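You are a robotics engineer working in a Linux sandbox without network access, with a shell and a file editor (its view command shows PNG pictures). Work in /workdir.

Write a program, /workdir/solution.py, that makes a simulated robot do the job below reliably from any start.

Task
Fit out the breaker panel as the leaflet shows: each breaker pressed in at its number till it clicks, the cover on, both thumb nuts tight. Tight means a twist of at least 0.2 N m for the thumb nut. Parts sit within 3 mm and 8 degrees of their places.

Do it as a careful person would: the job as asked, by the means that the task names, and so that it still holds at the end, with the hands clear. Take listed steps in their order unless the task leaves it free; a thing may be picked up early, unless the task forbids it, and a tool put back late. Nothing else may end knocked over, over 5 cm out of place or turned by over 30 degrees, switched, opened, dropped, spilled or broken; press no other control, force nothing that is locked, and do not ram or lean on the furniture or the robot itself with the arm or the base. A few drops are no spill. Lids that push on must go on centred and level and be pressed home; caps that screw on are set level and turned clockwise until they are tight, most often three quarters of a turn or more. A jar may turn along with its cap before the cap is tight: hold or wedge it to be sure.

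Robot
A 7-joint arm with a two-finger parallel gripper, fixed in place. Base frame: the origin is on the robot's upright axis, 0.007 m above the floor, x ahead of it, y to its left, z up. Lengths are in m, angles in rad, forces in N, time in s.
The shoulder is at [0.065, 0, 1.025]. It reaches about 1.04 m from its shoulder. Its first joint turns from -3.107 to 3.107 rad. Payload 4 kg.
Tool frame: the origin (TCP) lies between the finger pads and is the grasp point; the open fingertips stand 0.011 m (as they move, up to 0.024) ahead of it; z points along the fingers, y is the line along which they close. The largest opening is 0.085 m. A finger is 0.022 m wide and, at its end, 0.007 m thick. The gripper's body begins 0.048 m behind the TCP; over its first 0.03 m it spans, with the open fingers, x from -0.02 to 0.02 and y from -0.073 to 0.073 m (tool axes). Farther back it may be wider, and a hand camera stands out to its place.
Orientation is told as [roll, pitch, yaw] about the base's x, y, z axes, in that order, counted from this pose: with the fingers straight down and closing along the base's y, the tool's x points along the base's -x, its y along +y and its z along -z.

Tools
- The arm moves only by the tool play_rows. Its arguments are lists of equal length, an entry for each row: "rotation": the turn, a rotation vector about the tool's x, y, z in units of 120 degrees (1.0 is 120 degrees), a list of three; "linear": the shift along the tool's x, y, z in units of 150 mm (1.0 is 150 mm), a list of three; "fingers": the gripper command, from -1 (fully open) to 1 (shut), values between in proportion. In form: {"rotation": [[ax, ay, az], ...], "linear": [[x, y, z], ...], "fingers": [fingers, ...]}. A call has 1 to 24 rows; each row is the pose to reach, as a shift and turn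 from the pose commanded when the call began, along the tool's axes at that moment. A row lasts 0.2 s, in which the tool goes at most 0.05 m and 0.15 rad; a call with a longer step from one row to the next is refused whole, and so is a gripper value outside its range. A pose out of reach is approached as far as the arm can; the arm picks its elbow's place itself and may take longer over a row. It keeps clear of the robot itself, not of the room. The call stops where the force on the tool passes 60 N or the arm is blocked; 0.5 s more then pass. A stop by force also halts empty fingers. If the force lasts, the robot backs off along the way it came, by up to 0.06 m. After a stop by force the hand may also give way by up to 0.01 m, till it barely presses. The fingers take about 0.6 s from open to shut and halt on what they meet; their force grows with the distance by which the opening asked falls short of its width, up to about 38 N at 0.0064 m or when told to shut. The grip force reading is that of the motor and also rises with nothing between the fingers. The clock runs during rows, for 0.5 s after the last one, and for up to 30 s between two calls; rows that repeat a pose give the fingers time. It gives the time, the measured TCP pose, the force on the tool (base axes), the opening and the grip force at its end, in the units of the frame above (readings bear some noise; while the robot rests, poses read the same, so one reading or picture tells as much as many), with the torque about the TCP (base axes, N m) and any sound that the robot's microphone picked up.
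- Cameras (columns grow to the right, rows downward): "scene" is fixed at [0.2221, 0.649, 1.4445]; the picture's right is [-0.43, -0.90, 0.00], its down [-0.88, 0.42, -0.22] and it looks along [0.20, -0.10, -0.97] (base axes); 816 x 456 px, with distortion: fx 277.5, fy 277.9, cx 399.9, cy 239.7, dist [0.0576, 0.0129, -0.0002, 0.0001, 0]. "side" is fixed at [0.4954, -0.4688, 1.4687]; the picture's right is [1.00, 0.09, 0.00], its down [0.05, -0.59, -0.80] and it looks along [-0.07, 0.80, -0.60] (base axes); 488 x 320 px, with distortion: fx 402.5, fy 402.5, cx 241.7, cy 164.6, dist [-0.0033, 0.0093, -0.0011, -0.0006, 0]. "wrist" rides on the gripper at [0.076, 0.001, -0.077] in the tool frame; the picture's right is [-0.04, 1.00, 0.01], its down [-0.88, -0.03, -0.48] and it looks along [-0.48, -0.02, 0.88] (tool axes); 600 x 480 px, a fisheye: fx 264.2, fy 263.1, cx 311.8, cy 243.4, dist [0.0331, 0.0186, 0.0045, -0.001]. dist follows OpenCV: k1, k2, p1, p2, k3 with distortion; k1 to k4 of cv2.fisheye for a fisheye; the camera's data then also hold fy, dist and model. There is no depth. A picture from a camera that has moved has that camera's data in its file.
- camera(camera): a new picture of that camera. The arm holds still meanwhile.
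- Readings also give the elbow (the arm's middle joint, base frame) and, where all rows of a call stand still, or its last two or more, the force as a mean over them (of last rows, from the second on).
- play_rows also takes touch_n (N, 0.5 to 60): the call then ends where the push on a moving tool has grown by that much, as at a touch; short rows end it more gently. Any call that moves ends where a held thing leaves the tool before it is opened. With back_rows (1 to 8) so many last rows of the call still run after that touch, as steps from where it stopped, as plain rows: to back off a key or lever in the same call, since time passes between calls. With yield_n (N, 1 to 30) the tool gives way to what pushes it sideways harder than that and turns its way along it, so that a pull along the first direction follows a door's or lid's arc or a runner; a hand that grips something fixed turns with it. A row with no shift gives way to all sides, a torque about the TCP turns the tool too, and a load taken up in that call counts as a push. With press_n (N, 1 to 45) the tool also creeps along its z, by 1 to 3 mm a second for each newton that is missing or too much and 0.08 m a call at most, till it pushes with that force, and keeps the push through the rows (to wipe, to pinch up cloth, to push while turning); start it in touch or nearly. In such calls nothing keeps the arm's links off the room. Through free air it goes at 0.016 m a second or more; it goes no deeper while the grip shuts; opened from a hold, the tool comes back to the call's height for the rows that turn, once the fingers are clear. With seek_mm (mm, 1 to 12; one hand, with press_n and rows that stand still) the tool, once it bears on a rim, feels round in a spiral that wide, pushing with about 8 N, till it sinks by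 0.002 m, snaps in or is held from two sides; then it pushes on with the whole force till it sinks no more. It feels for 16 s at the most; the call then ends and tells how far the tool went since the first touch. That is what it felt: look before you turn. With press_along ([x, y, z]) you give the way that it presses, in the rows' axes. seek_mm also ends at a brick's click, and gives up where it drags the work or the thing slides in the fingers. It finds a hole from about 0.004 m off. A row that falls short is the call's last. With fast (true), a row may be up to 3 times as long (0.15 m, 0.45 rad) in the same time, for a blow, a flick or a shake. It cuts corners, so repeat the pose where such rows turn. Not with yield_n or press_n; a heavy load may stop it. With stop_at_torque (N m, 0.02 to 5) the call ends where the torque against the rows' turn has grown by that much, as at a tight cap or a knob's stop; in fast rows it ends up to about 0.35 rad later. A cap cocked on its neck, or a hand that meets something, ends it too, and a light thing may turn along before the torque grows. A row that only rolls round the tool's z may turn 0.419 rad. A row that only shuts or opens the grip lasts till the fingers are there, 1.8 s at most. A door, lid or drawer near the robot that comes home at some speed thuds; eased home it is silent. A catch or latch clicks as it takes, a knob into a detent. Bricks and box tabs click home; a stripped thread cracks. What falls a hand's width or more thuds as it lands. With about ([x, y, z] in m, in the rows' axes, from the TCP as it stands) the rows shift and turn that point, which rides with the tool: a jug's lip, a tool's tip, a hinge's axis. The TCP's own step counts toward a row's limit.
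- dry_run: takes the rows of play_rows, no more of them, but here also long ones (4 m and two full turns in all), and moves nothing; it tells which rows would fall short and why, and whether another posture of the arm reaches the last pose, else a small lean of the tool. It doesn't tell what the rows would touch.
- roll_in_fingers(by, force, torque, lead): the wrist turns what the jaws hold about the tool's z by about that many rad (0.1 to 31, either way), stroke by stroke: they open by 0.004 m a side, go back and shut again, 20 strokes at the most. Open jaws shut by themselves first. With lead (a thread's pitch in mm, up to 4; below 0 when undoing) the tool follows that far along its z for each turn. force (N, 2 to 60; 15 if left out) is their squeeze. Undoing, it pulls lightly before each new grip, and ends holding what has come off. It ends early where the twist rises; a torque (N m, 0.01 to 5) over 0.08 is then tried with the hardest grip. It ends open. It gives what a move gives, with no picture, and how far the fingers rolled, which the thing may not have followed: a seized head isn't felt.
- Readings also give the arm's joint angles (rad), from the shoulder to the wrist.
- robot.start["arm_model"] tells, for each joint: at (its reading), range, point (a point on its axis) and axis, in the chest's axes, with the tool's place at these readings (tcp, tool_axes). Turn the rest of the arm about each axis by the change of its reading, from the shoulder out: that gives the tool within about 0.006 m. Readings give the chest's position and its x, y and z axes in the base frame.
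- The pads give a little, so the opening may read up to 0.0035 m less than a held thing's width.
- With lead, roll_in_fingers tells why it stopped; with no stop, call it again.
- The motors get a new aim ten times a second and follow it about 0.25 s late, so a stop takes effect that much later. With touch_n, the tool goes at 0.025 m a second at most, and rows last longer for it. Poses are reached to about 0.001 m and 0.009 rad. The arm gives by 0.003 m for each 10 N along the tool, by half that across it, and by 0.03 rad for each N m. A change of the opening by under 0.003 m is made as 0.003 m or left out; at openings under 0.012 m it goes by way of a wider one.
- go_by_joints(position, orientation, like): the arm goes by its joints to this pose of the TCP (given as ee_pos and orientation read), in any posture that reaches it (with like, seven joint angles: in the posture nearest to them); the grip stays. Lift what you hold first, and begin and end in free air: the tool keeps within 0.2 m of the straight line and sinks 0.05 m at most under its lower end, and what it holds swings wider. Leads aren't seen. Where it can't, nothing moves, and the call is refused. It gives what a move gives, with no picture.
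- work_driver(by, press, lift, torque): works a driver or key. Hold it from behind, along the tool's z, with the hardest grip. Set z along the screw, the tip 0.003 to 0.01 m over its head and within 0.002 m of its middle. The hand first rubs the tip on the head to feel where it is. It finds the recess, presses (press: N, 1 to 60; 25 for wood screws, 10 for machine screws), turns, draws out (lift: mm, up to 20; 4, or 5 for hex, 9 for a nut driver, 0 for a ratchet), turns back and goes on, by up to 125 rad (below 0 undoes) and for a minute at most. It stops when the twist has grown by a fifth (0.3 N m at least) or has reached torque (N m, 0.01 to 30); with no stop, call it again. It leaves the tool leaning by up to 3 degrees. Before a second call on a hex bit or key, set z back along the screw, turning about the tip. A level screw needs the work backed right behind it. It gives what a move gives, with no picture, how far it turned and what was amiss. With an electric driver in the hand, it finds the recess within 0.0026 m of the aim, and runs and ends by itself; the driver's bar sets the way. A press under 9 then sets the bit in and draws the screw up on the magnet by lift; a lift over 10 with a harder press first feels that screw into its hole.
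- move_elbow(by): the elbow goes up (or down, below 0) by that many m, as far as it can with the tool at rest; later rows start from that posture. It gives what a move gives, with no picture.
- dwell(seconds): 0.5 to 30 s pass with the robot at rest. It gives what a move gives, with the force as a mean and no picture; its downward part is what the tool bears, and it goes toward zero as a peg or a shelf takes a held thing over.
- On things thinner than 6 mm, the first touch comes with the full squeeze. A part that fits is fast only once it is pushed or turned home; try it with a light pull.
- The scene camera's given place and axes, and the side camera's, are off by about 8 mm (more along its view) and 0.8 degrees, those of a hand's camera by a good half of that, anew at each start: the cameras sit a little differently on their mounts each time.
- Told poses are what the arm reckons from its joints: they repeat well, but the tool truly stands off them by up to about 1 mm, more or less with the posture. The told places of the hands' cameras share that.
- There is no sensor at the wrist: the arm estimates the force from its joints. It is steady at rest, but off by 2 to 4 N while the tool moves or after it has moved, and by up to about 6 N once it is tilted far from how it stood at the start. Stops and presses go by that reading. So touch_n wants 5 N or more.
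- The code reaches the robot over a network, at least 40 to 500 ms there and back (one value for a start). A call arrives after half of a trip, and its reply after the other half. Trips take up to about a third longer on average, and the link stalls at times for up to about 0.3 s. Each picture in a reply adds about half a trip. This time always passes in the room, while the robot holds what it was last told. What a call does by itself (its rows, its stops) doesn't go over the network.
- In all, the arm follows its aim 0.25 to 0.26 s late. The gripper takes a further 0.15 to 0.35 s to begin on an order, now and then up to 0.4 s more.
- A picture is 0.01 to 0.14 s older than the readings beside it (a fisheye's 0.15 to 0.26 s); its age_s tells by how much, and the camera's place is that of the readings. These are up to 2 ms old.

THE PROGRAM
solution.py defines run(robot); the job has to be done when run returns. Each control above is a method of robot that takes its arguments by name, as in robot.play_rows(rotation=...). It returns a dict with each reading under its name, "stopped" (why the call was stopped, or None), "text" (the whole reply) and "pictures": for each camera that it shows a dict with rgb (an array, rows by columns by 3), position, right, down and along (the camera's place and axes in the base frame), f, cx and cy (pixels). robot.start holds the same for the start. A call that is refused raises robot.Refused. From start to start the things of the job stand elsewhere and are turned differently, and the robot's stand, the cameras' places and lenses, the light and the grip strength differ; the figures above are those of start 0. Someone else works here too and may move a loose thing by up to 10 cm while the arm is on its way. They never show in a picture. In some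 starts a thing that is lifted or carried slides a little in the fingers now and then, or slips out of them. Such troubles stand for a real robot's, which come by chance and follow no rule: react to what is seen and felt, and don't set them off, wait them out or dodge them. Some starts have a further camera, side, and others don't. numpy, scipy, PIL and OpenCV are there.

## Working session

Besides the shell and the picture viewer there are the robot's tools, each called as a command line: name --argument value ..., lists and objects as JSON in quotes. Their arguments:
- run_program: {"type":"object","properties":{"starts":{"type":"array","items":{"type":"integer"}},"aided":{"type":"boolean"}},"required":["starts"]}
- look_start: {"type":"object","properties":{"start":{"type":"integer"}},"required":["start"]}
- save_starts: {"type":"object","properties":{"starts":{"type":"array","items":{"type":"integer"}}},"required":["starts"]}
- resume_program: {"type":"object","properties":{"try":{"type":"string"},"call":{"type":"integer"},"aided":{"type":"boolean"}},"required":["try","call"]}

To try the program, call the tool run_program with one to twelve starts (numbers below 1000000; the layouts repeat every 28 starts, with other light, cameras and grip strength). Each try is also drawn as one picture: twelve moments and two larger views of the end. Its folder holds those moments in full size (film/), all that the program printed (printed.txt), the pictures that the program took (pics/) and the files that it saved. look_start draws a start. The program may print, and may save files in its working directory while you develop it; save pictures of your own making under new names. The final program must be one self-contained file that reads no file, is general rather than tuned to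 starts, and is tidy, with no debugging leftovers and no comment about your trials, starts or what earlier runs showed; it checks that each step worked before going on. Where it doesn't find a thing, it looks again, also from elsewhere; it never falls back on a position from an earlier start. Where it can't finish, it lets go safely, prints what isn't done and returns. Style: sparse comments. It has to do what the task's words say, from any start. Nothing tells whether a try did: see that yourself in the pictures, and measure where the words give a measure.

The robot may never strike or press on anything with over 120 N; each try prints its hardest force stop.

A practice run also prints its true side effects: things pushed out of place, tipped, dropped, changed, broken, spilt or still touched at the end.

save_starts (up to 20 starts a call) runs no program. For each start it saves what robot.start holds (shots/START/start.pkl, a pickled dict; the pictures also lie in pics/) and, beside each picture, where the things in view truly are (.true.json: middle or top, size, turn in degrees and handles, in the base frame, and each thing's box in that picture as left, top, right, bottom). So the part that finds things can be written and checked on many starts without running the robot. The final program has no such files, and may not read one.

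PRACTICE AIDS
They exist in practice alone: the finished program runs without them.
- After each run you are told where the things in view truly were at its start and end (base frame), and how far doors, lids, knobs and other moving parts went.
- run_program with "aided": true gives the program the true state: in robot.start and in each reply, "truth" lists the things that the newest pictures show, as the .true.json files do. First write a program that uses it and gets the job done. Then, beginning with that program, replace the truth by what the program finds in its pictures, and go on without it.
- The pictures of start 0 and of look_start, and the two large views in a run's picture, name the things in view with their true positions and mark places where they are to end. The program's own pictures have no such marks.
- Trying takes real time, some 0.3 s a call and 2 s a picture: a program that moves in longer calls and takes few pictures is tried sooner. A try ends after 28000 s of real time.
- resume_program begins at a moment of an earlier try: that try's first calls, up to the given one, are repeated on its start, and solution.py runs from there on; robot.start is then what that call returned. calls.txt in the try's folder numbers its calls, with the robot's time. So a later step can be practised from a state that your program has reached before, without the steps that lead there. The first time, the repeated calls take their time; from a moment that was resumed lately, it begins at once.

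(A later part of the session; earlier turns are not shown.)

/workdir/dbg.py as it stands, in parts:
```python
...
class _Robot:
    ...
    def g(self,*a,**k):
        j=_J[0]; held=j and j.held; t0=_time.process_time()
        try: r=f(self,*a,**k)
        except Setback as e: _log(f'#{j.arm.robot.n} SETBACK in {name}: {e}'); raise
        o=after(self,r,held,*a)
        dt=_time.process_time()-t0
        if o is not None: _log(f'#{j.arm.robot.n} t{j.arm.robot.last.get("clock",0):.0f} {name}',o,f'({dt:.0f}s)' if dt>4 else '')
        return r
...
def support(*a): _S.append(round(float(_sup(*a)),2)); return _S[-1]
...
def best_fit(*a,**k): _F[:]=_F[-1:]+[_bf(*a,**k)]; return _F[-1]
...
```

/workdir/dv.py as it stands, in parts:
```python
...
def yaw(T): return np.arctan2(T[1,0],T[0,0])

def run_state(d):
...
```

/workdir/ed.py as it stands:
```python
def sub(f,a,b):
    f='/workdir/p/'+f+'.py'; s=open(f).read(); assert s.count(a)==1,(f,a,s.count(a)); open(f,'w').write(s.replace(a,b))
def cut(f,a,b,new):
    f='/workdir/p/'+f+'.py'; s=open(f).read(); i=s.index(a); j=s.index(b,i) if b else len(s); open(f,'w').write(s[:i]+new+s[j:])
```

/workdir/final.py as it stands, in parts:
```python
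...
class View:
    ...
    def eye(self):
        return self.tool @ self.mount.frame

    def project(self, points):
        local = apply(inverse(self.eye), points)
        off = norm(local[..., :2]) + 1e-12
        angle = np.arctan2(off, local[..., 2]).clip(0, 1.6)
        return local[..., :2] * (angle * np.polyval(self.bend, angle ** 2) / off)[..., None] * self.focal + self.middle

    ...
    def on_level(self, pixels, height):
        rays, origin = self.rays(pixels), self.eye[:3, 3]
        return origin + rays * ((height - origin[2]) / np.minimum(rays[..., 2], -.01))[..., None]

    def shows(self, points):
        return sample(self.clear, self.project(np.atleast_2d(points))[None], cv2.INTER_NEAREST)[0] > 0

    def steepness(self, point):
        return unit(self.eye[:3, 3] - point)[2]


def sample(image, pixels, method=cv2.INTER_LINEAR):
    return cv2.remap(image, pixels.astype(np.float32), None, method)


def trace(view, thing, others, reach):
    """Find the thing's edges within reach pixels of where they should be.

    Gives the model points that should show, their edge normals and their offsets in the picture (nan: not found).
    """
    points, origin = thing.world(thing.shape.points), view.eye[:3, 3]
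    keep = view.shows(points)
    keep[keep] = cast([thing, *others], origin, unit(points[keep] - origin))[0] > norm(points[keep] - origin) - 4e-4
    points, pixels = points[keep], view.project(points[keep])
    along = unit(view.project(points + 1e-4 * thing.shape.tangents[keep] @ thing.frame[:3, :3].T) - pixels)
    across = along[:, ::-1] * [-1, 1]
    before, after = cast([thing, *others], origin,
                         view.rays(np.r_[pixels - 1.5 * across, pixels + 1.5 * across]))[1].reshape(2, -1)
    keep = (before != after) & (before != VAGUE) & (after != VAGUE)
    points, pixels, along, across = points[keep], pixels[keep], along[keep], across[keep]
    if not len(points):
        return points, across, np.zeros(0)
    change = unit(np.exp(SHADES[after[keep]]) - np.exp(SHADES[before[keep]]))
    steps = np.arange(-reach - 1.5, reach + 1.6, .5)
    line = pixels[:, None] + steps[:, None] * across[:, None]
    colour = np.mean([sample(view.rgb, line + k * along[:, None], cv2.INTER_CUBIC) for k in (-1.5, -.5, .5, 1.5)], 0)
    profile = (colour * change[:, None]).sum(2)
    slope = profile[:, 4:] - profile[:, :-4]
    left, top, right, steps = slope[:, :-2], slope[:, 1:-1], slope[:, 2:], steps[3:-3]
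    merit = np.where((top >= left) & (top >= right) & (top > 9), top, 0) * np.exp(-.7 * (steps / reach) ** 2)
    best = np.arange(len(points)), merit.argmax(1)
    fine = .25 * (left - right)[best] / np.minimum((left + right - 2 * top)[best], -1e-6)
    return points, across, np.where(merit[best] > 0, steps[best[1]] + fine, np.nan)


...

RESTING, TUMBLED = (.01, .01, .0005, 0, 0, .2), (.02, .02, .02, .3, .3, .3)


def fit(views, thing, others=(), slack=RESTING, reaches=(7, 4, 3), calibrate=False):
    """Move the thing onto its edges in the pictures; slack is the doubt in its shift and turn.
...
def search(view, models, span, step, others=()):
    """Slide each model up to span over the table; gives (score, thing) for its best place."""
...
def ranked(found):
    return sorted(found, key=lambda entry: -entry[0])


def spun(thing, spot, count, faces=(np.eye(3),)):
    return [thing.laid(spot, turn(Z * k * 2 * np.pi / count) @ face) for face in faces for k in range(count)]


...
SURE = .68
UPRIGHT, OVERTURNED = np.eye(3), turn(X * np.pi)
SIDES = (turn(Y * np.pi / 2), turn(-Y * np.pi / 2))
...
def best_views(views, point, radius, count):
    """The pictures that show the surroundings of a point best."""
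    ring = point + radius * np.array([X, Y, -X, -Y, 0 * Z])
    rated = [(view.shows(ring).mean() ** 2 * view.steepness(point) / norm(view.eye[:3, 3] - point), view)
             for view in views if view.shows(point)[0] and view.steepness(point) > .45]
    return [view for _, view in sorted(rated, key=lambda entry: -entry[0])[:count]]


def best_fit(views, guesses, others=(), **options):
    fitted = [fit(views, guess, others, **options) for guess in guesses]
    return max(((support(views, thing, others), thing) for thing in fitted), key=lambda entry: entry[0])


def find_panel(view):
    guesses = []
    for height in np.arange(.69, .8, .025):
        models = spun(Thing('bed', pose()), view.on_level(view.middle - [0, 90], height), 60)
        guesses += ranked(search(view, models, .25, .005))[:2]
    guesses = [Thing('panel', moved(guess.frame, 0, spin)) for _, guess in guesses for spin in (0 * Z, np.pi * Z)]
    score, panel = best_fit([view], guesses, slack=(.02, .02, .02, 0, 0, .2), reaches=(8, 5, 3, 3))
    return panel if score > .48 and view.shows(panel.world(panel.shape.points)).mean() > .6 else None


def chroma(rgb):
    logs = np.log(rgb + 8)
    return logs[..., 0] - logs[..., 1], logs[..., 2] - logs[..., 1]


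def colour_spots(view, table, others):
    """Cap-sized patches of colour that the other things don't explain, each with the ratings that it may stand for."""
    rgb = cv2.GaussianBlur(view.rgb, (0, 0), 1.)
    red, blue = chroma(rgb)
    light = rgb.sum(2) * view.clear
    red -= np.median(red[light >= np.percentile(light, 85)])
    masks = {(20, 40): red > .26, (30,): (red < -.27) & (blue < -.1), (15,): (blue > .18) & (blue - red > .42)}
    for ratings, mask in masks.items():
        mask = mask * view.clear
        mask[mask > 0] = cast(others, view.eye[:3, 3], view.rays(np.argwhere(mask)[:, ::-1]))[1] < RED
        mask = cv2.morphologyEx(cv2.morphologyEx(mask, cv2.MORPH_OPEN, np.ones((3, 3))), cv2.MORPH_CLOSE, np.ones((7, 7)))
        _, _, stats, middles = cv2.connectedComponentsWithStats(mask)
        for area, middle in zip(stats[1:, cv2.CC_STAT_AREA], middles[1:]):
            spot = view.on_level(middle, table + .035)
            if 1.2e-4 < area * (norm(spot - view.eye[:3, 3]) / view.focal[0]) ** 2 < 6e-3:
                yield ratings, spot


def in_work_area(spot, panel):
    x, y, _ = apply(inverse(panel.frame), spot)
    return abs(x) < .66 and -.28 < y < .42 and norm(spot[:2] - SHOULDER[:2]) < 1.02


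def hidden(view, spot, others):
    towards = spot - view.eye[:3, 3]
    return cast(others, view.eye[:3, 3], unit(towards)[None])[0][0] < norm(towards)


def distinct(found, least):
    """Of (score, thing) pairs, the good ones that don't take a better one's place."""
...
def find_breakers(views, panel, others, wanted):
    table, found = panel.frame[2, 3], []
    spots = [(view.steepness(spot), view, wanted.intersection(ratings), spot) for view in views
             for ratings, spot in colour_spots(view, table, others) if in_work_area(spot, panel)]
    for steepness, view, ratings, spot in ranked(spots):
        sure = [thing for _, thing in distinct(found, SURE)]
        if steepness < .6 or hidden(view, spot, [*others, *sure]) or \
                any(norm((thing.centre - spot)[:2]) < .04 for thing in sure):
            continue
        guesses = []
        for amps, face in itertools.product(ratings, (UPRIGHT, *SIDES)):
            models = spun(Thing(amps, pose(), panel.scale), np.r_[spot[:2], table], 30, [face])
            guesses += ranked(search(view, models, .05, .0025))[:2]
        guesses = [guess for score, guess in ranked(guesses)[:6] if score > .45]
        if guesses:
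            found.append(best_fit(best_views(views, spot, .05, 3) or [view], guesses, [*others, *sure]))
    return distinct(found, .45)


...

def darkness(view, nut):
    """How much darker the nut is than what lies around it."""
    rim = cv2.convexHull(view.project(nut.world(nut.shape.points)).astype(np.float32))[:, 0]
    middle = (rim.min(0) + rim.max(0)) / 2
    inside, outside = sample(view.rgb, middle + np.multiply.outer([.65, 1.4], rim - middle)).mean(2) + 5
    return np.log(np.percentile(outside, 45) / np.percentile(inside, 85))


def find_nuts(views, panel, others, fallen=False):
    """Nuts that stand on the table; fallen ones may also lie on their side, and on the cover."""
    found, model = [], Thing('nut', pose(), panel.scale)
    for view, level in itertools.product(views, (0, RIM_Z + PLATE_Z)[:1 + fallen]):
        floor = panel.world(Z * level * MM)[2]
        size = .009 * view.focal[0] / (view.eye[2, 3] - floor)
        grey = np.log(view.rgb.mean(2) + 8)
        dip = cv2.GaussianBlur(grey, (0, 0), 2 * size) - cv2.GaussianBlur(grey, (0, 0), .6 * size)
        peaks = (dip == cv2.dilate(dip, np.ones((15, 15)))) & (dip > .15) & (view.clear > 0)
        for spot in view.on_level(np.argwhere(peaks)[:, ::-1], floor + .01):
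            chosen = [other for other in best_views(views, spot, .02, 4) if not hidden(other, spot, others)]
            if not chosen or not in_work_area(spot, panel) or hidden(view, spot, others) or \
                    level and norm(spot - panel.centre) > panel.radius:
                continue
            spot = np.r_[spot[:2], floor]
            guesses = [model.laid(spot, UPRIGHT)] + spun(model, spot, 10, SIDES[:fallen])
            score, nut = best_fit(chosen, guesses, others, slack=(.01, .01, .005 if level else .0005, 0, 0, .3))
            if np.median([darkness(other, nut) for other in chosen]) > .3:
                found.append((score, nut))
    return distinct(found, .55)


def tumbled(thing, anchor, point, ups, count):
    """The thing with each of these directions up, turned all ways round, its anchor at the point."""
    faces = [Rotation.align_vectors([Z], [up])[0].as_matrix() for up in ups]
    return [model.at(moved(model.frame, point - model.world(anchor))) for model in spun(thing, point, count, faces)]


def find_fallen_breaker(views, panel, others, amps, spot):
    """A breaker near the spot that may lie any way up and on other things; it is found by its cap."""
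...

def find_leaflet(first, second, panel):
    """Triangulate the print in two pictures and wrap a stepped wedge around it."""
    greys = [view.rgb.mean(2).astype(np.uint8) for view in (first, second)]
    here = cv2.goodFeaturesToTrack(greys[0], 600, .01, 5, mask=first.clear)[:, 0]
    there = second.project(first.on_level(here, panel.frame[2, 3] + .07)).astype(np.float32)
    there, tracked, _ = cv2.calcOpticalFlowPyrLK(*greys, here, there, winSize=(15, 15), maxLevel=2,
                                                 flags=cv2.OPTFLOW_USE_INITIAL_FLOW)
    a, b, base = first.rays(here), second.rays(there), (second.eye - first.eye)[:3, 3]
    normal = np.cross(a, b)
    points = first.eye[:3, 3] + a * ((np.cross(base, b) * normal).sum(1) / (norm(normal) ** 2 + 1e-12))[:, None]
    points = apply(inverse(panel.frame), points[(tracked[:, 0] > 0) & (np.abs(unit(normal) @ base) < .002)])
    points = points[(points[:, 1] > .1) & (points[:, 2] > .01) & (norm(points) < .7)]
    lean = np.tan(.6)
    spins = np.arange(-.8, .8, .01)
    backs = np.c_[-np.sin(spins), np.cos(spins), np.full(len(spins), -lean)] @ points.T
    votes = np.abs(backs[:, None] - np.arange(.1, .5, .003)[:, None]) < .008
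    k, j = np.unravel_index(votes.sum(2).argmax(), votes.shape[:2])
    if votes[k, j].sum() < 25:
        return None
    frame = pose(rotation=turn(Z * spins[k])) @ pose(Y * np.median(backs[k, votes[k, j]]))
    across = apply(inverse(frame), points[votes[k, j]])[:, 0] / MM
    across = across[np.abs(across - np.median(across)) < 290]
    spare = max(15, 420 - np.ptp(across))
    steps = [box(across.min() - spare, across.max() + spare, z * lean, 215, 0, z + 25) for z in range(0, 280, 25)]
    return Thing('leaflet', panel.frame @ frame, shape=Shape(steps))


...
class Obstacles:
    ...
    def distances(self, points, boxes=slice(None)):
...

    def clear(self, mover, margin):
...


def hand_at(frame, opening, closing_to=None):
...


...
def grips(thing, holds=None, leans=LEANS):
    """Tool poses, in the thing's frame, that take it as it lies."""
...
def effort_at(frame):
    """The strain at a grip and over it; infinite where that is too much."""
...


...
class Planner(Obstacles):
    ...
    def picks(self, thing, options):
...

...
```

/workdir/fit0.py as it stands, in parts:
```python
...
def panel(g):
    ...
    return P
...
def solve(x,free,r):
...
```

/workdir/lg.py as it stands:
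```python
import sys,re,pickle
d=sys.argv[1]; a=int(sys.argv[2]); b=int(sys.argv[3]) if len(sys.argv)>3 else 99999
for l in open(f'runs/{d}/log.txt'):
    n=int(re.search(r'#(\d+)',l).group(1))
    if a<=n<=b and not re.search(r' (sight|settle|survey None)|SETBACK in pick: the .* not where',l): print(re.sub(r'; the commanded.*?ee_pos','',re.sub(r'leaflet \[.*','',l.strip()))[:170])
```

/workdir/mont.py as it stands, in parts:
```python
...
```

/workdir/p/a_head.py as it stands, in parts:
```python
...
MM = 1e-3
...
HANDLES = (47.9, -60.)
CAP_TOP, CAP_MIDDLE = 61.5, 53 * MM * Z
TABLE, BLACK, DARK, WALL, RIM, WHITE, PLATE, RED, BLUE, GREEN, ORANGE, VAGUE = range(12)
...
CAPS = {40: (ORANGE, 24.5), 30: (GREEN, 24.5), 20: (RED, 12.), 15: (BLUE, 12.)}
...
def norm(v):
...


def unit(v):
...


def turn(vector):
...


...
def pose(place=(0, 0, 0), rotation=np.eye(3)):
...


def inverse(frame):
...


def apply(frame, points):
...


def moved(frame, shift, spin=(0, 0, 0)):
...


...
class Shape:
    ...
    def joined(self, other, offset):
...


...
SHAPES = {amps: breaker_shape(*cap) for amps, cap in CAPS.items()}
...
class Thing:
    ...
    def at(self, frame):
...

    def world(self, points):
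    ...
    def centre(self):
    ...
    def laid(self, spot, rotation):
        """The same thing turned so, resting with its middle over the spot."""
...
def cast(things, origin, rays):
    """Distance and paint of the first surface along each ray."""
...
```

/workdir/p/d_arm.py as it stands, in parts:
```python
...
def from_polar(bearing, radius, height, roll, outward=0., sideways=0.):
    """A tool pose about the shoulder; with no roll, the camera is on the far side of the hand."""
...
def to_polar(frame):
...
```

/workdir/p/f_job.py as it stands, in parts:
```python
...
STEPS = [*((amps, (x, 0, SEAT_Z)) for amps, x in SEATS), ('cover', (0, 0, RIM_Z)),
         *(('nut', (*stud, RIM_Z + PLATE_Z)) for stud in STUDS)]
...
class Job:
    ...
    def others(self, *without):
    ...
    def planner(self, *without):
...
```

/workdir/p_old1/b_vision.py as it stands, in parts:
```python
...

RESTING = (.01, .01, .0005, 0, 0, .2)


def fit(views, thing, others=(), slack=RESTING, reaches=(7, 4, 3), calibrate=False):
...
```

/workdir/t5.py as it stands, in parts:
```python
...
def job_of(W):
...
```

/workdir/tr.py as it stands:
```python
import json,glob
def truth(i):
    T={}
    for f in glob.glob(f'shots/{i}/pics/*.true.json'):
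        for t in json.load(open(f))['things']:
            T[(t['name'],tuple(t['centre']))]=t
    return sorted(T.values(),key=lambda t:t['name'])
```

View /workdir/v/o.png

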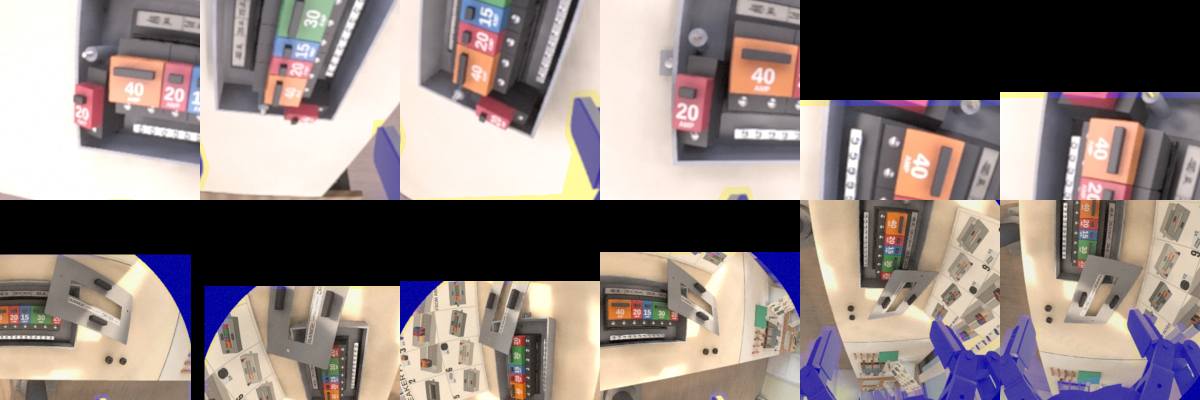

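```bash
cd /workdir && cat >> dv.py <<'E'
def staged(d,n):
    W,V=run_state(d); P=W[0]
    for k,o in STEPS[:n]: P.shape=P.shape.joined(SHAPES[k],o)
    return P,[P]+[t for t in W if t.kind=='leaflet'],V,W
def aim_of(vs,P):
    A=np.zeros((3,3)); b=np.zeros(3)
    for v in vs:
        d=unit(v.tool[:3,:3]@[-.15,0,1]); M=np.eye(3)-np.outer(d,d); A+=M; b+=M@v.eye[:3,3]
    return np.r_[np.linalg.solve(A,b)[:2],P.frame[2,3]]
E
python lg.py 022_start2 428 477 | grep find; cat > t8.py <<'E'
from dv import *
P,O,V,W=staged('runs/022_start2',4); vs=V(447,477); spot=aim_of(vs,P); print(len(vs),spot)
for v in vs: print([(r,p[:2].round(3).tolist()) for r,p in colour_spots(v,spot[2],O) if 20 in r and norm(p-spot)<.3])
print([(s,t.centre) for s,t in find_fallen_breaker(vs,P,O,20,spot)])
P,O,V,W=staged('runs/022_start10',5); vs=V(625,646); spot=aim_of(vs,P); print(len(vs),spot)
t0=time.time()
ups = [Z] + [turn(Z * k * np.pi / 4) @ (Z + tilt * X) for k in range(8) for tilt in (.3, .65)]
for height in (.015, .045, .075):
    models = tumbled(Thing('cover', pose(), P.scale), 0 * Z, spot + Z * height, ups, 40)
    for s,t in ranked(search(vs[0], models, .13, .006, O))[:3]: print(round(s,2),t.centre,t.frame[:3,2],np.degrees(yaw(t.frame)).round())
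print(time.time()-t0)
E
python t8.py
```

```text
#445 t625 find 6 [cover 0.93 nut 0.85 nut 0.82 nut 0.7 nut 0.59] 12s
#465 t664 find 6 [cover 0.93 nut 0.85 nut 0.82 nut 0.7 nut 0.59] 35s
#477 t709 find 12 [cover 0.93 20 0.88 nut 0.85 nut 0.82 nut 0.7 nut 0.59 20 0.5]
12 [0.3068 0.3784 0.7352]
[((20, 40), [0.183, 0.478])]
[((20, 40), [0.167, 0.487])]
[((20, 40), [0.281, 0.469]), ((20, 40), [0.248, 0.492]), ((20, 40), [0.184, 0.491])]
[((20, 40), [0.228, 0.476]), ((20, 40), [0.187, 0.475])]
[((20, 40), [0.206, 0.475]), ((20, 40), [0.23, 0.479]), ((20, 40), [0.244, 0.433])]
[((20, 40), [0.196, 0.467]), ((20, 40), [0.242, 0.462])]
[((20, 40), [0.212, 0.473])]
[((20, 40), [0.201, 0.472]), ((20, 40), [0.301, 0.434])]
[((20, 40), [0.193, 0.475])]
[]
[]
[]
[(np.float64(0.4617322105703589), array([0.1882, 0.4678, 0.7771]))]
7 [0.3743 0.3888 0.7425]
0.34 [0.2625 0.2726 0.7657] [-0.3854  0.3854  0.8384] 45.0
0.32 [0.2752 0.2671 0.7657] [-0.3203  0.4409  0.8384] -144.0
0.31 [0.2603 0.2681 0.7657] [0.     0.545  0.8384] 40.0
0.36 [0.2805 0.2906 0.7957] [-0.3854  0.3854  0.8384] 45.0
0.32 [0.2932 0.2851 0.7957] [-0.3203  0.4409  0.8384] -144.0
0.32 [0.3465 0.2966 0.7957] [-0.3854  0.3854  0.8384] 135.0
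0.84 [0.4315 0.4188 0.8269] [-0.2873  0.      0.9578] -46.0
0.81 [0.4459 0.398  0.8269] [-0.045  -0.2838  0.9578] -53.0
0.81 [0.4263 0.4268 0.8269] [-0.2032  0.2032  0.9578] -45.0
8.976571798324585
```

```bash
cd /workdir && cp -r p p_old2 && python - <<'E'
from ed import *
cut('c_find',"def colour_spots(","def in_work_area","""def patches(view, table, mask, others, paints):
    \"\"\"Where the mask's small patches lie over the table, leaving out what the other things show in these paints.\"\"\"
    mask = mask * view.clear
    mask[mask > 0] = ~np.isin(cast(others, view.eye[:3, 3], view.rays(np.argwhere(mask)[:, ::-1]))[1], paints)
    mask = cv2.morphologyEx(cv2.morphologyEx(mask, cv2.MORPH_OPEN, np.ones((3, 3))), cv2.MORPH_CLOSE, np.ones((7, 7)))
    _, _, stats, middles = cv2.connectedComponentsWithStats(mask)
    spots = view.on_level(middles[1:], table + .035)
    areas = stats[1:, cv2.CC_STAT_AREA] * (norm(spots - view.eye[:3, 3]) / view.focal[0]) ** 2
    return spots[(areas > 1.2e-4) & (areas < 6e-3)]


def colour_spots(view, table, others, amps):
    rgb = cv2.GaussianBlur(view.rgb, (0, 0), 1.)
    red, blue = (np.log((rgb[..., k] + 8) / (rgb[..., 1] + 8)) for k in (0, 2))
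    light = rgb.sum(2) * view.clear
    red -= np.median(red[light >= np.percentile(light, 85)])
    mask = {30: (red < -.27) & (blue < -.1), 15: (blue > .18) & (blue - red > .42)}.get(amps, red > .26)
    return patches(view, table, mask, others, (RED, BLUE, GREEN, ORANGE))


def dark_spots(view, table, others):
    light = cv2.GaussianBlur(view.rgb, (0, 0), 1.).max(2)
    size = int(.04 * view.focal[0] / (view.eye[2, 3] - table - .07))
    mask = light < .58 * cv2.morphologyEx(light, cv2.MORPH_CLOSE, np.ones((size, size)))
    mask = cv2.morphologyEx(mask.astype(np.uint8), cv2.MORPH_OPEN, np.ones((size // 12 * 2 + 1,) * 2))
    return patches(view, table, mask, others, (BLACK, DARK, WALL))


""")
cut('c_find',"def chroma(","def patches(","")
sub('c_find',"""    spots = [(view.steepness(spot), view, wanted.intersection(ratings), spot) for view in views
             for ratings, spot in colour_spots(view, table, others) if in_work_area(spot, panel)]
""","""    spots = [(view.steepness(spot), view, wanted & alike, spot)
             for view, alike in itertools.product(views, ({20, 40}, {30}, {15})) if wanted & alike
             for spot in colour_spots(view, table, others, min(alike)) if in_work_area(spot, panel)]
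""")
sub('c_find',"found.append(best_fit(best_views(views, spot, .05, 3) or [view], guesses, [*others, *sure]))","found.append(best_free_fit(best_views(views, spot, .05, 3) or [view], guesses, [*others, *sure]))")
sub('c_find',"def find_panel(","""def best_free_fit(views, guesses, others, **options):
    \"\"\"The best fit that is not sunk into the other things or into the table, on which the first of them stands.\"\"\"
    def free(thing):
        boxes = thing.world(thing.shape.corners)
        cores = (boxes + boxes.mean(1, keepdims=True)) / 2
        return thing.bottom > others[0].bottom - .008 and Obstacles(others).distances(cores.reshape(-1, 3)).min() > 0

    fitted = [fit(views, guess, others, **options) for guess in guesses]
    return ranked((free(thing) and support(views, thing, others), thing) for thing in fitted)[0]


def find_panel(""")
sub('c_find',"return max(((support(views, thing, others), thing) for thing in fitted), key=lambda entry: entry[0])","return ranked((support(views, thing, others), thing) for thing in fitted)[0]")
cut('c_find',"def find_nuts(","def find_leaflet","""def find_nuts(views, panel, others):
    found, model, table = [], Thing('nut', pose(), panel.scale), panel.frame[2, 3]
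    for view in views:
        size = .009 * view.focal[0] / (view.eye[2, 3] - table)
        grey = np.log(view.rgb.mean(2) + 8)
        dip = cv2.GaussianBlur(grey, (0, 0), 2 * size) - cv2.GaussianBlur(grey, (0, 0), .6 * size)
        peaks = (dip == cv2.dilate(dip, np.ones((15, 15)))) & (dip > .15) & (view.clear > 0)
        for spot in view.on_level(np.argwhere(peaks)[:, ::-1], table + .01):
            chosen = [other for other in best_views(views, spot, .02, 4) if not hidden(other, spot, others)]
            if chosen and in_work_area(spot, panel) and not hidden(view, spot, others):
                score, nut = best_free_fit(chosen, [model.laid(np.r_[spot[:2], table], UPRIGHT)], others)
                if darkness(chosen, nut) > .3:
                    found.append((score, nut))
    return distinct(found, .55)


def meeting_points(views, panel, spots_in, width, count):
    \"\"\"The points over the work where most views' lines of sight to their spots meet.\"\"\"
    lines = [(view.eye[:3, 3], unit(spots_in(view) - view.eye[:3, 3])) for view in views]
    points = [np.zeros((0, 3))]
    for (first, a), (second, b) in itertools.combinations(lines, 2):
        crossings, gaps = triangulate(first, a[:, None], second, b[None])
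        points.append(crossings[(gaps < width) & (abs(crossings[..., 2] - panel.frame[2, 3] - .075) < .08)])
    points, kept = np.concatenate(points), []
    votes = sum(np.exp(-(norm(np.cross((points - eye)[:, None], rays)) / width) ** 2).max(1, initial=0)
                for eye, rays in lines)
    for point in points[np.argsort(-votes)]:
        if in_work_area(point, panel) and all(norm(point - other) > 3 * width for other in kept):
            kept.append(point)
    return kept[:count]


def triangulate(first, a, second, b):
    \"\"\"Where rays a from the first eye pass rays b from the second, and how closely.\"\"\"
    normal, base = np.cross(a, b), second - first
    distance = (np.cross(base, b) * normal).sum(-1) / (norm(normal) ** 2 + 1e-12)
    return first + a * distance[..., None], abs(unit(normal) @ base)


def tumbled(thing, anchor, point, fineness, count):
    \"\"\"The thing with its anchor at the point, every way up and turned every way round.\"\"\"
    ups = [up for up in itertools.product(range(-fineness, fineness + 1), repeat=3) if np.abs(up).max() == fineness]
    faces = [Rotation.align_vectors([Z], [up])[0].as_matrix() for up in ups]
    return [model.at(moved(model.frame, point - model.world(anchor))) for model in spun(thing, point, count, faces)]


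def find_fallen_breakers(views, panel, others, amps):
    \"\"\"Breakers that may lie any way up and on other things; they are found by their caps.\"\"\"
    found, cap = [], pose(CAP_MIDDLE * panel.scale)
    for point in meeting_points(views, panel, lambda view: colour_spots(view, panel.frame[2, 3], others, amps), .018, 3):
        chosen = best_views(views, point, .05, 6)
        if len(chosen) < 2 or distinct(found, SURE):
            continue
        models = tumbled(Thing(amps, pose(), panel.scale), CAP_MIDDLE, point, 2, 20)
        scores = [search(view, models, .012, .003, others) for view in chosen[:3]]
        guesses = ranked((sum(score for score, _ in entries), entries[0][1]) for entries in zip(*scores))
        breaker = best_free_fit(chosen, [guess for _, guess in guesses[:20]], others, **TUMBLED)[1]
        found.append(best_free_fit(chosen, [breaker.at(breaker.frame @ cap @ pose(rotation=way) @ inverse(cap))
                                            for way in Rotation.create_group('O').as_matrix()], others, **TUMBLED))
    return distinct(found, .5)


def find_fallen_cover(views, panel, others):
    \"\"\"The cover where it lies on other things or leans on them; it is found by its two handles.\"\"\"
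    found, span = [], np.ptp(HANDLES) * MM * panel.scale
    points = meeting_points(views, panel, lambda view: dark_spots(view, panel.frame[2, 3], []), .008, 14)
    for far, near in itertools.permutations(points, 2):
        chosen = best_views(views, (far + near) / 2, .12, 4)
        if chosen and abs(norm(far - near) - span) < .012:
            y = unit(far - near)
            level = pose(far, np.c_[unit(np.cross(y, Z)), y, unit(Z - y * y[2])])
            back = pose(np.array([0, -HANDLES[0], -11]) * MM * panel.scale)
            found.append(best_free_fit(chosen, [Thing('cover', level @ pose(rotation=turn(Y * tilt)) @ back, panel.scale)
                                                for tilt in np.linspace(-.75, .75, 11)], others, **TUMBLED))
    return distinct(found, .5)[:1]


def find_fallen_nuts(views, panel, others):
    found, model = [], Thing('nut', pose(), panel.scale)
    for point in meeting_points(views, panel, lambda view: dark_spots(view, panel.frame[2, 3], others), .006, 6):
        chosen = [view for view in best_views(views, point, .02, 6) if not hidden(view, point, others)]
        if len(chosen) > 1:
            score, nut = best_free_fit(chosen, tumbled(model, Z * .009, point, 1, 1), others, **TUMBLED)
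            found.append((score * (darkness(chosen, nut) > .3), nut))
    return distinct(found, .6)


""")
cut('c_find',"def darkness(","def find_nuts","""def darkness(views, nut):
    \"\"\"How much darker the nut is than what lies around it.\"\"\"
    ratios = []
    for view in views:
        rim = cv2.convexHull(view.project(nut.world(nut.shape.points)).astype(np.float32))[:, 0]
        middle = (rim.min(0) + rim.max(0)) / 2
        inside, outside = sample(view.rgb, middle + np.multiply.outer([.65, 1.4], rim - middle)).max(2) + 5
        ratios.append(np.percentile(outside, 45) / np.percentile(inside, 85))
    return np.log(np.median(ratios))


""")
cut('c_find',"    a, b, base = first.rays(here)","    points = points[(points[:, 1] > .1)","""    points, gaps = triangulate(first.eye[:3, 3], first.rays(here), second.eye[:3, 3], second.rays(there))
    points = apply(inverse(panel.frame), points[(tracked[:, 0] > 0) & (gaps < .002)])
""")
sub('b_vision',"RESTING, TUMBLED = (.01, .01, .0005, 0, 0, .2), (.02, .02, .02, .3, .3, .3)\n","RESTING = (.01, .01, .0005, 0, 0, .2)\nTUMBLED = dict(slack=(.02, .02, .02, .3, .3, .3), reaches=(14, 10, 7, 4, 3, 3))\n")
sub('b_vision',"""    keep = (before != after) & (before != VAGUE) & (after != VAGUE)
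""","""    keep = (before != after) & (before != VAGUE) & (after != VAGUE)
    if thing.kind != 'panel':
        keep &= ~np.isin([before, after], (DARK, WALL)).all(0)
""")
E
cat > t8.py <<'E'
from dv import *
C=[('020_start47',0,104,114,40,[.378,.385,.779]),('020_start47',0,117,132,40,[.378,.385,.779]),('022_start2',4,434,445,20,[0.193,0.472,0.775]),('022_start2',4,446,465,20,[0.193,0.472,0.775]),
('022_start10',5,612,623,'cover',[0.607,0.305,0.797]),('022_start10',5,625,644,'cover',[0.607,0.305,0.797]),('022_start11',5,817,828,'cover',[0.621,0.108,0.799]),('022_start11',5,829,849,'cover',[0.621,0.108,0.799]),
('022_start0',6,756,767,'nut',[0.404,0.418,0.812]),('022_start0',6,768,787,'nut',[0.404,0.418,0.812]),('022_start3',6,775,786,'nut',[.597,.201,.798]),('022_start3',6,787,806,'nut',[.597,.201,.798]),
('022_start6',6,728,739,'nut',[0.401,0.408,0.833]),('022_start6',6,740,760,'nut',[0.401,0.408,0.833]),('022_start6',6,794,813,'nut',[0.467,0.327,0.833]),('022_start9',6,645,656,'nut',[0.657,0.215,0.749]),('022_start9',6,657,676,'nut',[0.657,0.215,0.749])]
def one(c):
    d,n,a,b,k,t=c; P,O,V,W=staged('runs/'+d,n); vs=V(a,b); t0=time.time()
    if k==40: O=[w for w in W if w.kind!=40]
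    r=find_fallen_breakers(vs,P,O,k) if k in CAPS else find_fallen_cover(vs,P,O) if k=='cover' else find_fallen_nuts(vs,P,O)
    return f'{d} {a} {len(vs)} {k} '+str([(round(float(s),2),((x.centre-t)*1e3).round().tolist(),round(float(x.frame[2,2]),2)) for s,x in r])+f' {time.time()-t0:.0f}s'
if __name__=='__main__':
    from multiprocessing import Pool
    for l in Pool(2).imap(one,[c for c in C if len(sys.argv)<2 or str(c[4]) in sys.argv[1:]]): print(l,flush=True)
E
OMP_NUM_THREADS=1 python t8.py
```

```text
multiprocessing.pool.RemoteTraceback: 
"""
Traceback (most recent call last):
  File "/workdir/t8.py", line 9, in one
    r=find_fallen_breakers(vs,P,O,k) if k in CAPS else find_fallen_cover(vs,P,O) if k=='cover' else find_fallen_nuts(vs,P,O)
      ~~~~~~~~~~~~~~~~~~~~^^^^^^^^^^
  File "/workdir/p/c_find.py", line 190, in find_fallen_breakers
    breaker = best_free_fit(chosen, [guess for _, guess in guesses[:20]], others, **TUMBLED)[1]
              ~~~~~~~~~~~~~^^^^^^^^^^^^^^^^^^^^^^^^^^^^^^^^^^^^^^^^^^^^^^^^^^^^^^^^^^^^^^^^^
  File "/workdir/p/c_find.py", line 30, in best_free_fit
    return ranked((free(thing) and support(views, thing, others), thing) for thing in fitted)[0]
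           ~~~~~~^^^^^^^^^^^^^^^^^^^^^^^^^^^^^^^^^^^^^^^^^^^^^^^^^^^^^^^^^^^^^^^^^^^^^^^^^^^^
  File "/workdir/p/b_vision.py", line 178, in ranked
    return sorted(found, key=lambda entry: -entry[0])
  File "/workdir/p/b_vision.py", line 178, in <lambda>
    return sorted(found, key=lambda entry: -entry[0])
                                           ^^^^^^^^^
TypeError: The numpy boolean negative, the `-` operator, is not supported, use the `~` operator or the logical_not function instead.
"""

The above exception was the direct cause of the following exception:

Traceback (most recent call last):
  File "/workdir/t8.py", line 13, in <module>
    for l in Pool(2).imap(one,[c for c in C if len(sys.argv)<2 or str(c[4]) in sys.argv[1:]]): print(l,flush=True)
             ~~~~~~~~~~~~^^^^^^^^^^^^^^^^^^^^^^^^^^^^^^^^^^^^^^^^^^^^^^^^^^^^^^^^^^^^^^^^^^^^
TypeError: The numpy boolean negative, the `-` operator, is not supported, use the `~` operator or the logical_not function instead.
```

```bash
cd /workdir && python - <<'E'
from ed import *
sub('c_find',"(free(thing) and support(views, thing, others), thing)","(support(views, thing, others) if free(thing) else 0, thing)")
E
OMP_NUM_THREADS=1 python t8.py 2>&1 | tail -20
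```

```text
020_start47 104 6 40 [(0.9, [-1.0, 1.0, -0.0], 0.09)] 55s
020_start47 117 6 40 [(0.87, [-1.0, 2.0, 2.0], 0.09)] 22s
022_start2 434 6 20 [(0.66, [334.0, 15.0, 104.0], 0.12)] 42s
022_start2 446 6 20 [(0.87, [0.0, -1.0, 1.0], 0.95)] 20s
022_start10 612 6 cover [(0.66, [2.0, -1.0, -1.0], 0.94)] 14s
022_start10 625 6 cover [(0.64, [1.0, 0.0, 1.0], 0.95)] 19s
022_start11 817 6 cover [(0.67, [0.0, -2.0, 1.0], 0.86)] 9s
022_start11 829 6 cover [(0.68, [0.0, -1.0, 0.0], 0.86)] 16s
022_start0 756 6 nut [(0.87, [135.0, -340.0, -73.0], 1.0), (0.63, [1.0, 0.0, -0.0], 0.99)] 2s
022_start0 768 6 nut [(0.75, [0.0, 0.0, 1.0], 1.0)] 10s
022_start3 775 6 nut [(0.76, [0.0, -0.0, 3.0], -1.0)] 4s
022_start3 787 6 nut [(0.84, [0.0, 0.0, 3.0], -1.0)] 8s
022_start6 728 6 nut [(0.87, [90.0, -283.0, -77.0], 1.0), (0.83, [-0.0, 0.0, -1.0], 1.0)] 3s
022_start6 740 6 nut [(0.85, [-0.0, 0.0, -1.0], 1.0)] 8s
022_start6 794 6 nut [(0.84, [-66.0, 81.0, 0.0], 1.0), (0.77, [-0.0, 0.0, -0.0], 1.0)] 12s
022_start9 645 6 nut [(0.88, [-257.0, -417.0, -6.0], 1.0)] 4s
022_start9 657 6 nut [] 8s
```

```bash
cd /workdir && python - <<'E'
from ed import *
sub('c_find',"(RED, BLUE, GREEN, ORANGE))","(RED, BLUE, GREEN, ORANGE, VAGUE))")
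sub('c_find',"def dark_spots(view, table, others):","def dark_spots(view, table, others, paints=(BLACK, DARK, WALL, VAGUE)):")
sub('c_find',"others, (BLACK, DARK, WALL))","others, paints)")
sub('c_find',"dark_spots(view, panel.frame[2, 3], [])","dark_spots(view, panel.frame[2, 3], others, [VAGUE])")
E
OMP_NUM_THREADS=1 python t8.py 2>&1 | tail -20 | cut -c1-130; cat > t6.py <<'E'
from t5 import *
P,O,V,W=staged('runs/022_start9',7)
n=Thing('nut',pose(),P.scale)
vs=V(657,676); c=np.array([0.657,0.215,P.frame[2,3]])
s,t=best_fit([v for v in vs if v.shows(c)[0]],spun(n,c,10,SIDES[:1]),O); print(s,t.frame, Obstacles(O[1:]).distances(t.centre[None]).min(), apply(inverse(P.frame),t.centre))
j=job_of(W); j.loose=[t]; j.arm.frame=from_polar(*to_polar(P.frame)[:2],j.table+.3,-1.57)
pl=j.planner(t); g=list(grips(t)); print(len(g),len(pl.picks(t,g)))
for p in g[:22]:
    f=t.frame@p.frame; h=hand_at(f,p.width+.009)
    print(to_polar(f).round(2),effort_at(f).round(2),[Obstacles([o]).clear(h,.0015) for o in O])
E
python t6.py
```

```text
020_start47 104 6 40 [(0.9, [-1.0, 1.0, -0.0], 0.09)] 17s
020_start47 117 6 40 [(0.87, [-1.0, 2.0, 2.0], 0.09)] 21s
022_start2 434 6 20 [] 15s
022_start2 446 6 20 [(0.86, [0.0, -1.0, 1.0], 0.95)] 19s
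022_start10 612 6 cover [(0.66, [2.0, -1.0, -1.0], 0.94)] 11s
022_start10 625 6 cover [(0.64, [1.0, 0.0, 1.0], 0.95)] 31s
022_start11 817 6 cover [(0.67, [0.0, -2.0, 1.0], 0.86)] 3s
022_start11 829 6 cover [(0.68, [0.0, -1.0, 0.0], 0.86)] 23s
022_start0 756 6 nut [(0.87, [135.0, -340.0, -73.0], 1.0), (0.63, [1.0, 0.0, -0.0], 0.99)] 2s
022_start0 768 6 nut [(0.75, [0.0, 0.0, 1.0], 1.0)] 10s
022_start3 775 6 nut [(0.76, [0.0, -0.0, 3.0], -1.0)] 3s
022_start3 787 6 nut [(0.84, [0.0, 0.0, 3.0], -1.0)] 11s
022_start6 728 6 nut [(0.87, [90.0, -283.0, -77.0], 1.0), (0.83, [-0.0, 0.0, -1.0], 1.0)] 3s
022_start6 740 6 nut [(0.85, [-0.0, 0.0, -1.0], 1.0)] 15s
022_start6 794 6 nut [(0.84, [-66.0, 81.0, 0.0], 1.0), (0.77, [-0.0, 0.0, -0.0], 1.0)] 15s
022_start9 645 6 nut [(0.88, [-257.0, -417.0, -6.0], 1.0)] 6s
022_start9 657 6 nut [] 9s
0.7955605344148537 [[-0.      0.9735 -0.2289  0.6599]
 [-0.     -0.2289 -0.9735  0.2236]
 [-1.      0.      0.      0.7486]
 [ 0.      0.      0.      1.    ]] 0.0008041043599404871 [-0.0427  0.1984  0.0139]
24 0
[ 0.34  0.63  0.76  1.   -0.    0.  ] 0.0 [True, False]
[ 0.34  0.63  0.76 -2.14 -0.    0.  ] 0.28 [True, False]
[0.33 0.63 0.76 1.01 0.11 0.18] 0.0 [True, False]
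[ 0.33  0.63  0.76 -2.13  0.11  0.18] 0.03 [True, False]
[0.32 0.63 0.76 1.02 0.22 0.36] 0.0 [True, False]
[ 0.32  0.63  0.76 -2.13  0.22  0.36] 0.0 [True, False]
[0.32 0.63 0.76 1.02 0.33 0.54] 0.17 [True, False]
[ 0.32  0.63  0.76 -2.12  0.33  0.54] 0.0 [True, False]
[0.32 0.62 0.76 1.02 0.41 0.67] 0.46 [True, False]
[ 0.32  0.62  0.76 -2.12  0.41  0.67] 0.0 [True, False]
[0.32 0.62 0.76 1.02 0.49 0.8 ] 0.68 [True, False]
[ 0.32  0.62  0.76 -2.12  0.49  0.8 ] 0.0 [False, False]
[ 0.35  0.64  0.76  0.98 -0.    0.  ] 0.0 [True, False]
[ 0.35  0.64  0.76 -2.16 -0.    0.  ] 0.3 [True, False]
[ 0.36  0.64  0.76  0.98 -0.12 -0.17] 0.0 [True, False]
[ 0.36  0.64  0.76 -2.16 -0.12 -0.17] 0.46 [True, False]
[ 0.37  0.64  0.76  0.97 -0.24 -0.35] 0.96 [True, False]
[ 0.37  0.64  0.76 -2.17 -0.24 -0.35] 0.96 [True, False]
[ 0.37  0.65  0.76  0.97 -0.36 -0.52] inf [True, False]
[ 0.37  0.65  0.76 -2.17 -0.36 -0.52] inf [True, False]
[ 0.37  0.65  0.76  0.97 -0.45 -0.65] inf [True, False]
[ 0.37  0.65  0.76 -2.17 -0.45 -0.65] inf [True, False]
```

```bash
cd /workdir && cat > t9.py <<'E'
from dv import *
ims=[]
for s in (9,0,1,3,6,10):
    P,O,V,W=staged(f'runs/022_start{s}',0); v=V(23,25)[0]; L=O[1]; im=v.rgb[:,:,::-1].astype(np.uint8).copy()
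    for p in L.shape.parts[::2]:
        pts=v.project(L.world(np.linspace(p.low,[p.high[0],p.low[1],p.low[2]],30))); cv2.polylines(im,[pts.astype(np.int32)],False,(0,0,255),1)
    ims.append(cv2.resize(im[:400],None,fx=.7,fy=.7,interpolation=cv2.INTER_AREA))
cv2.imwrite('v/o.png',np.vstack([np.hstack(ims[:3]),np.hstack(ims[3:])]))
E
python t9.py
```

```text
(no output)
```

View /workdir/v/o.png

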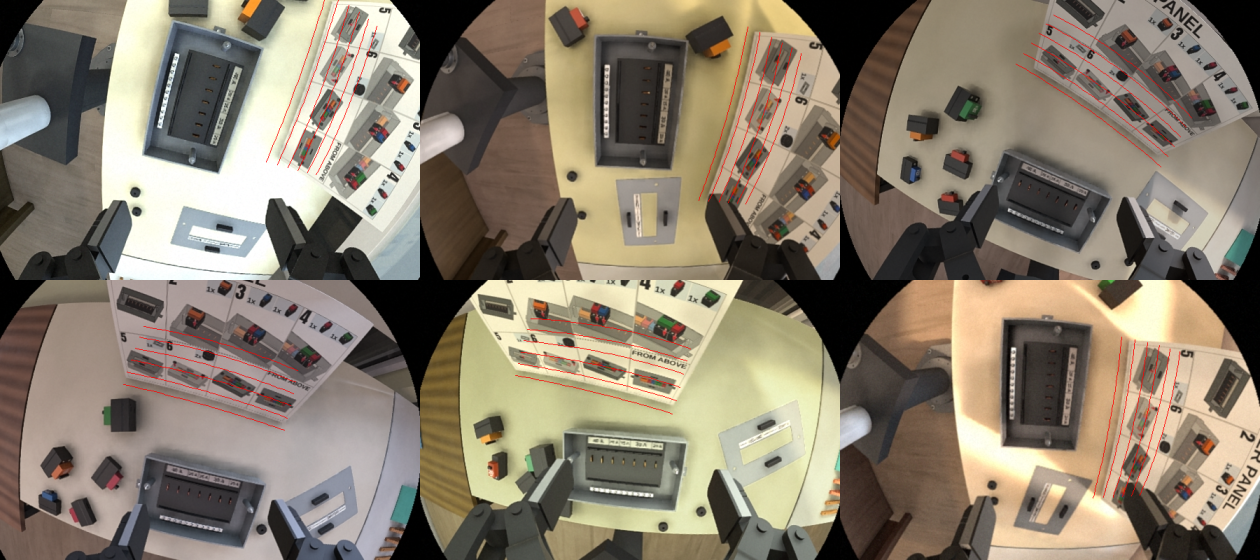

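```bash
cd /workdir && cat > t9.py <<'E'
from dv import *
ims=[]
for s in (6,9):
    P,O,V,W=staged(f'runs/022_start{s}',0); vs=V(0,26); v=vs[-1]; L=O[1]; im=v.rgb[:,:,::-1].astype(np.uint8).copy()
    print(len(vs),apply(inverse(L.frame),v.eye[:3,3]),[(p.low.round(3).tolist()) for p in L.shape.parts[::2]])
    for p in L.shape.parts[::2]:
        pts=v.project(L.world(np.linspace(p.low,[p.high[0],p.low[1],p.low[2]],30))); cv2.polylines(im,[pts.astype(np.int32)],False,(255,0,0),1)
    ims.append(im[:400])
cv2.imwrite('v/o.png',np.hstack(ims))
E
python t9.py
```

```text
12 [-0.0484 -0.013   0.4454] [[-0.366, 0.0, 0.0], [-0.366, 0.034, 0.0], [-0.366, 0.068, 0.0], [-0.366, 0.103, 0.0], [-0.366, 0.137, 0.0], [-0.366, 0.171, 0.0]]
12 [-0.0213 -0.0262  0.4381] [[-0.343, 0.0, 0.0], [-0.343, 0.034, 0.0], [-0.343, 0.068, 0.0], [-0.343, 0.103, 0.0], [-0.343, 0.137, 0.0], [-0.343, 0.171, 0.0]]
```

View /workdir/v/o.png

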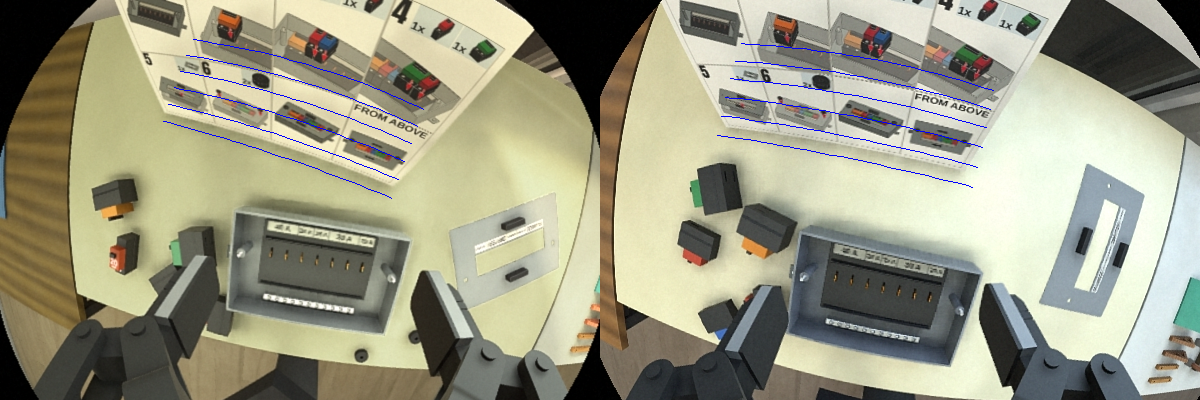

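```bash
cd /workdir && cat > t9.py <<'E'
from dv import *
for s in (0,1,2,3,5,6,7,8,9,10,11):
    panel,O,V,W=staged(f'runs/022_start{s}',0); first,second=V(0,26)[-2:]; L=O[1]
    greys = [view.rgb.mean(2).astype(np.uint8) for view in (first, second)]
    here = cv2.goodFeaturesToTrack(greys[0], 600, .01, 5, mask=first.clear)[:, 0]
    there = second.project(first.on_level(here, panel.frame[2, 3] + .07)).astype(np.float32)
    there, tracked, _ = cv2.calcOpticalFlowPyrLK(*greys, here, there, winSize=(15, 15), maxLevel=2, flags=cv2.OPTFLOW_USE_INITIAL_FLOW)
    points, gaps = triangulate(first.eye[:3, 3], first.rays(here), second.eye[:3, 3], second.rays(there))
    p=apply(inverse(L.frame),points[(tracked[:, 0] > 0) & (gaps < .002)]); p=p[(p[:,2]>.01)&(p[:,1]>-.02)]
    A=np.c_[p[:,0]-np.median(p[:,0]),p[:,2],np.ones(len(p))]; c=np.array([0,.68,0])
    for w in (.02,.01,.005,.003,.003):
        k=1/(1+((p[:,1]-A@c)/w)**2); c=np.linalg.lstsq(A*k[:,None],p[:,1]*k,rcond=None)[0]
    ok=abs(p[:,1]-A@c)<.005
    print(s,ok.sum(),len(p),'yaw',c[0].round(3),'lean',np.arctan(c[1]).round(2),'foot',c[2].round(3),'z',np.percentile(p[ok,2],[0,50,100]).round(3),'x',p[ok,0].min().round(3),p[ok,0].max().round(3),L.shape.low[0].round(3),L.shape.high[0].round(3))
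E
python t9.py
```

```text
0 2 2 yaw -0.077 lean 0.01 foot 0.017 z [0.086 0.092 0.098] x -0.112 0.109 -0.224 0.241
1 126 235 yaw 0.022 lean 0.53 foot 0.01 z [0.014 0.123 0.232] x -0.208 0.159 -0.259 0.212
2 128 241 yaw 0.012 lean 0.53 foot 0.011 z [0.014 0.132 0.227] x -0.193 0.875 -0.236 0.227
3 163 261 yaw 0.015 lean 0.54 foot 0.012 z [0.011 0.147 0.247] x -0.246 0.16 -0.267 0.169
5 3 6 yaw 0.16 lean 0.45 foot 0.084 z [0.067 0.079 0.176] x -0.161 0.046 -0.206 0.268
6 160 248 yaw 0.007 lean 0.54 foot 0.013 z [0.017 0.156 0.248] x -0.348 0.065 -0.366 0.081
7 3 4 yaw 0.027 lean -0.51 foot 0.087 z [0.064 0.075 0.126] x -0.064 0.145 -0.263 0.194
8 117 227 yaw 0.015 lean 0.53 foot 0.01 z [0.012 0.115 0.222] x -0.253 0.138 -0.275 0.167
9 3 3 yaw -0.487 lean -1.18 foot 0.367 z [0.06  0.093 0.131] x -0.098 0.048 -0.343 0.109
10 2 2 yaw 1.736 lean 0.43 foot 0.067 z [0.048 0.052 0.056] x -0.032 -0.002 -0.125 0.33
11 150 256 yaw 0.012 lean 0.54 foot 0.011 z [0.01  0.131 0.241] x -0.08 0.324 -0.096 0.339
```

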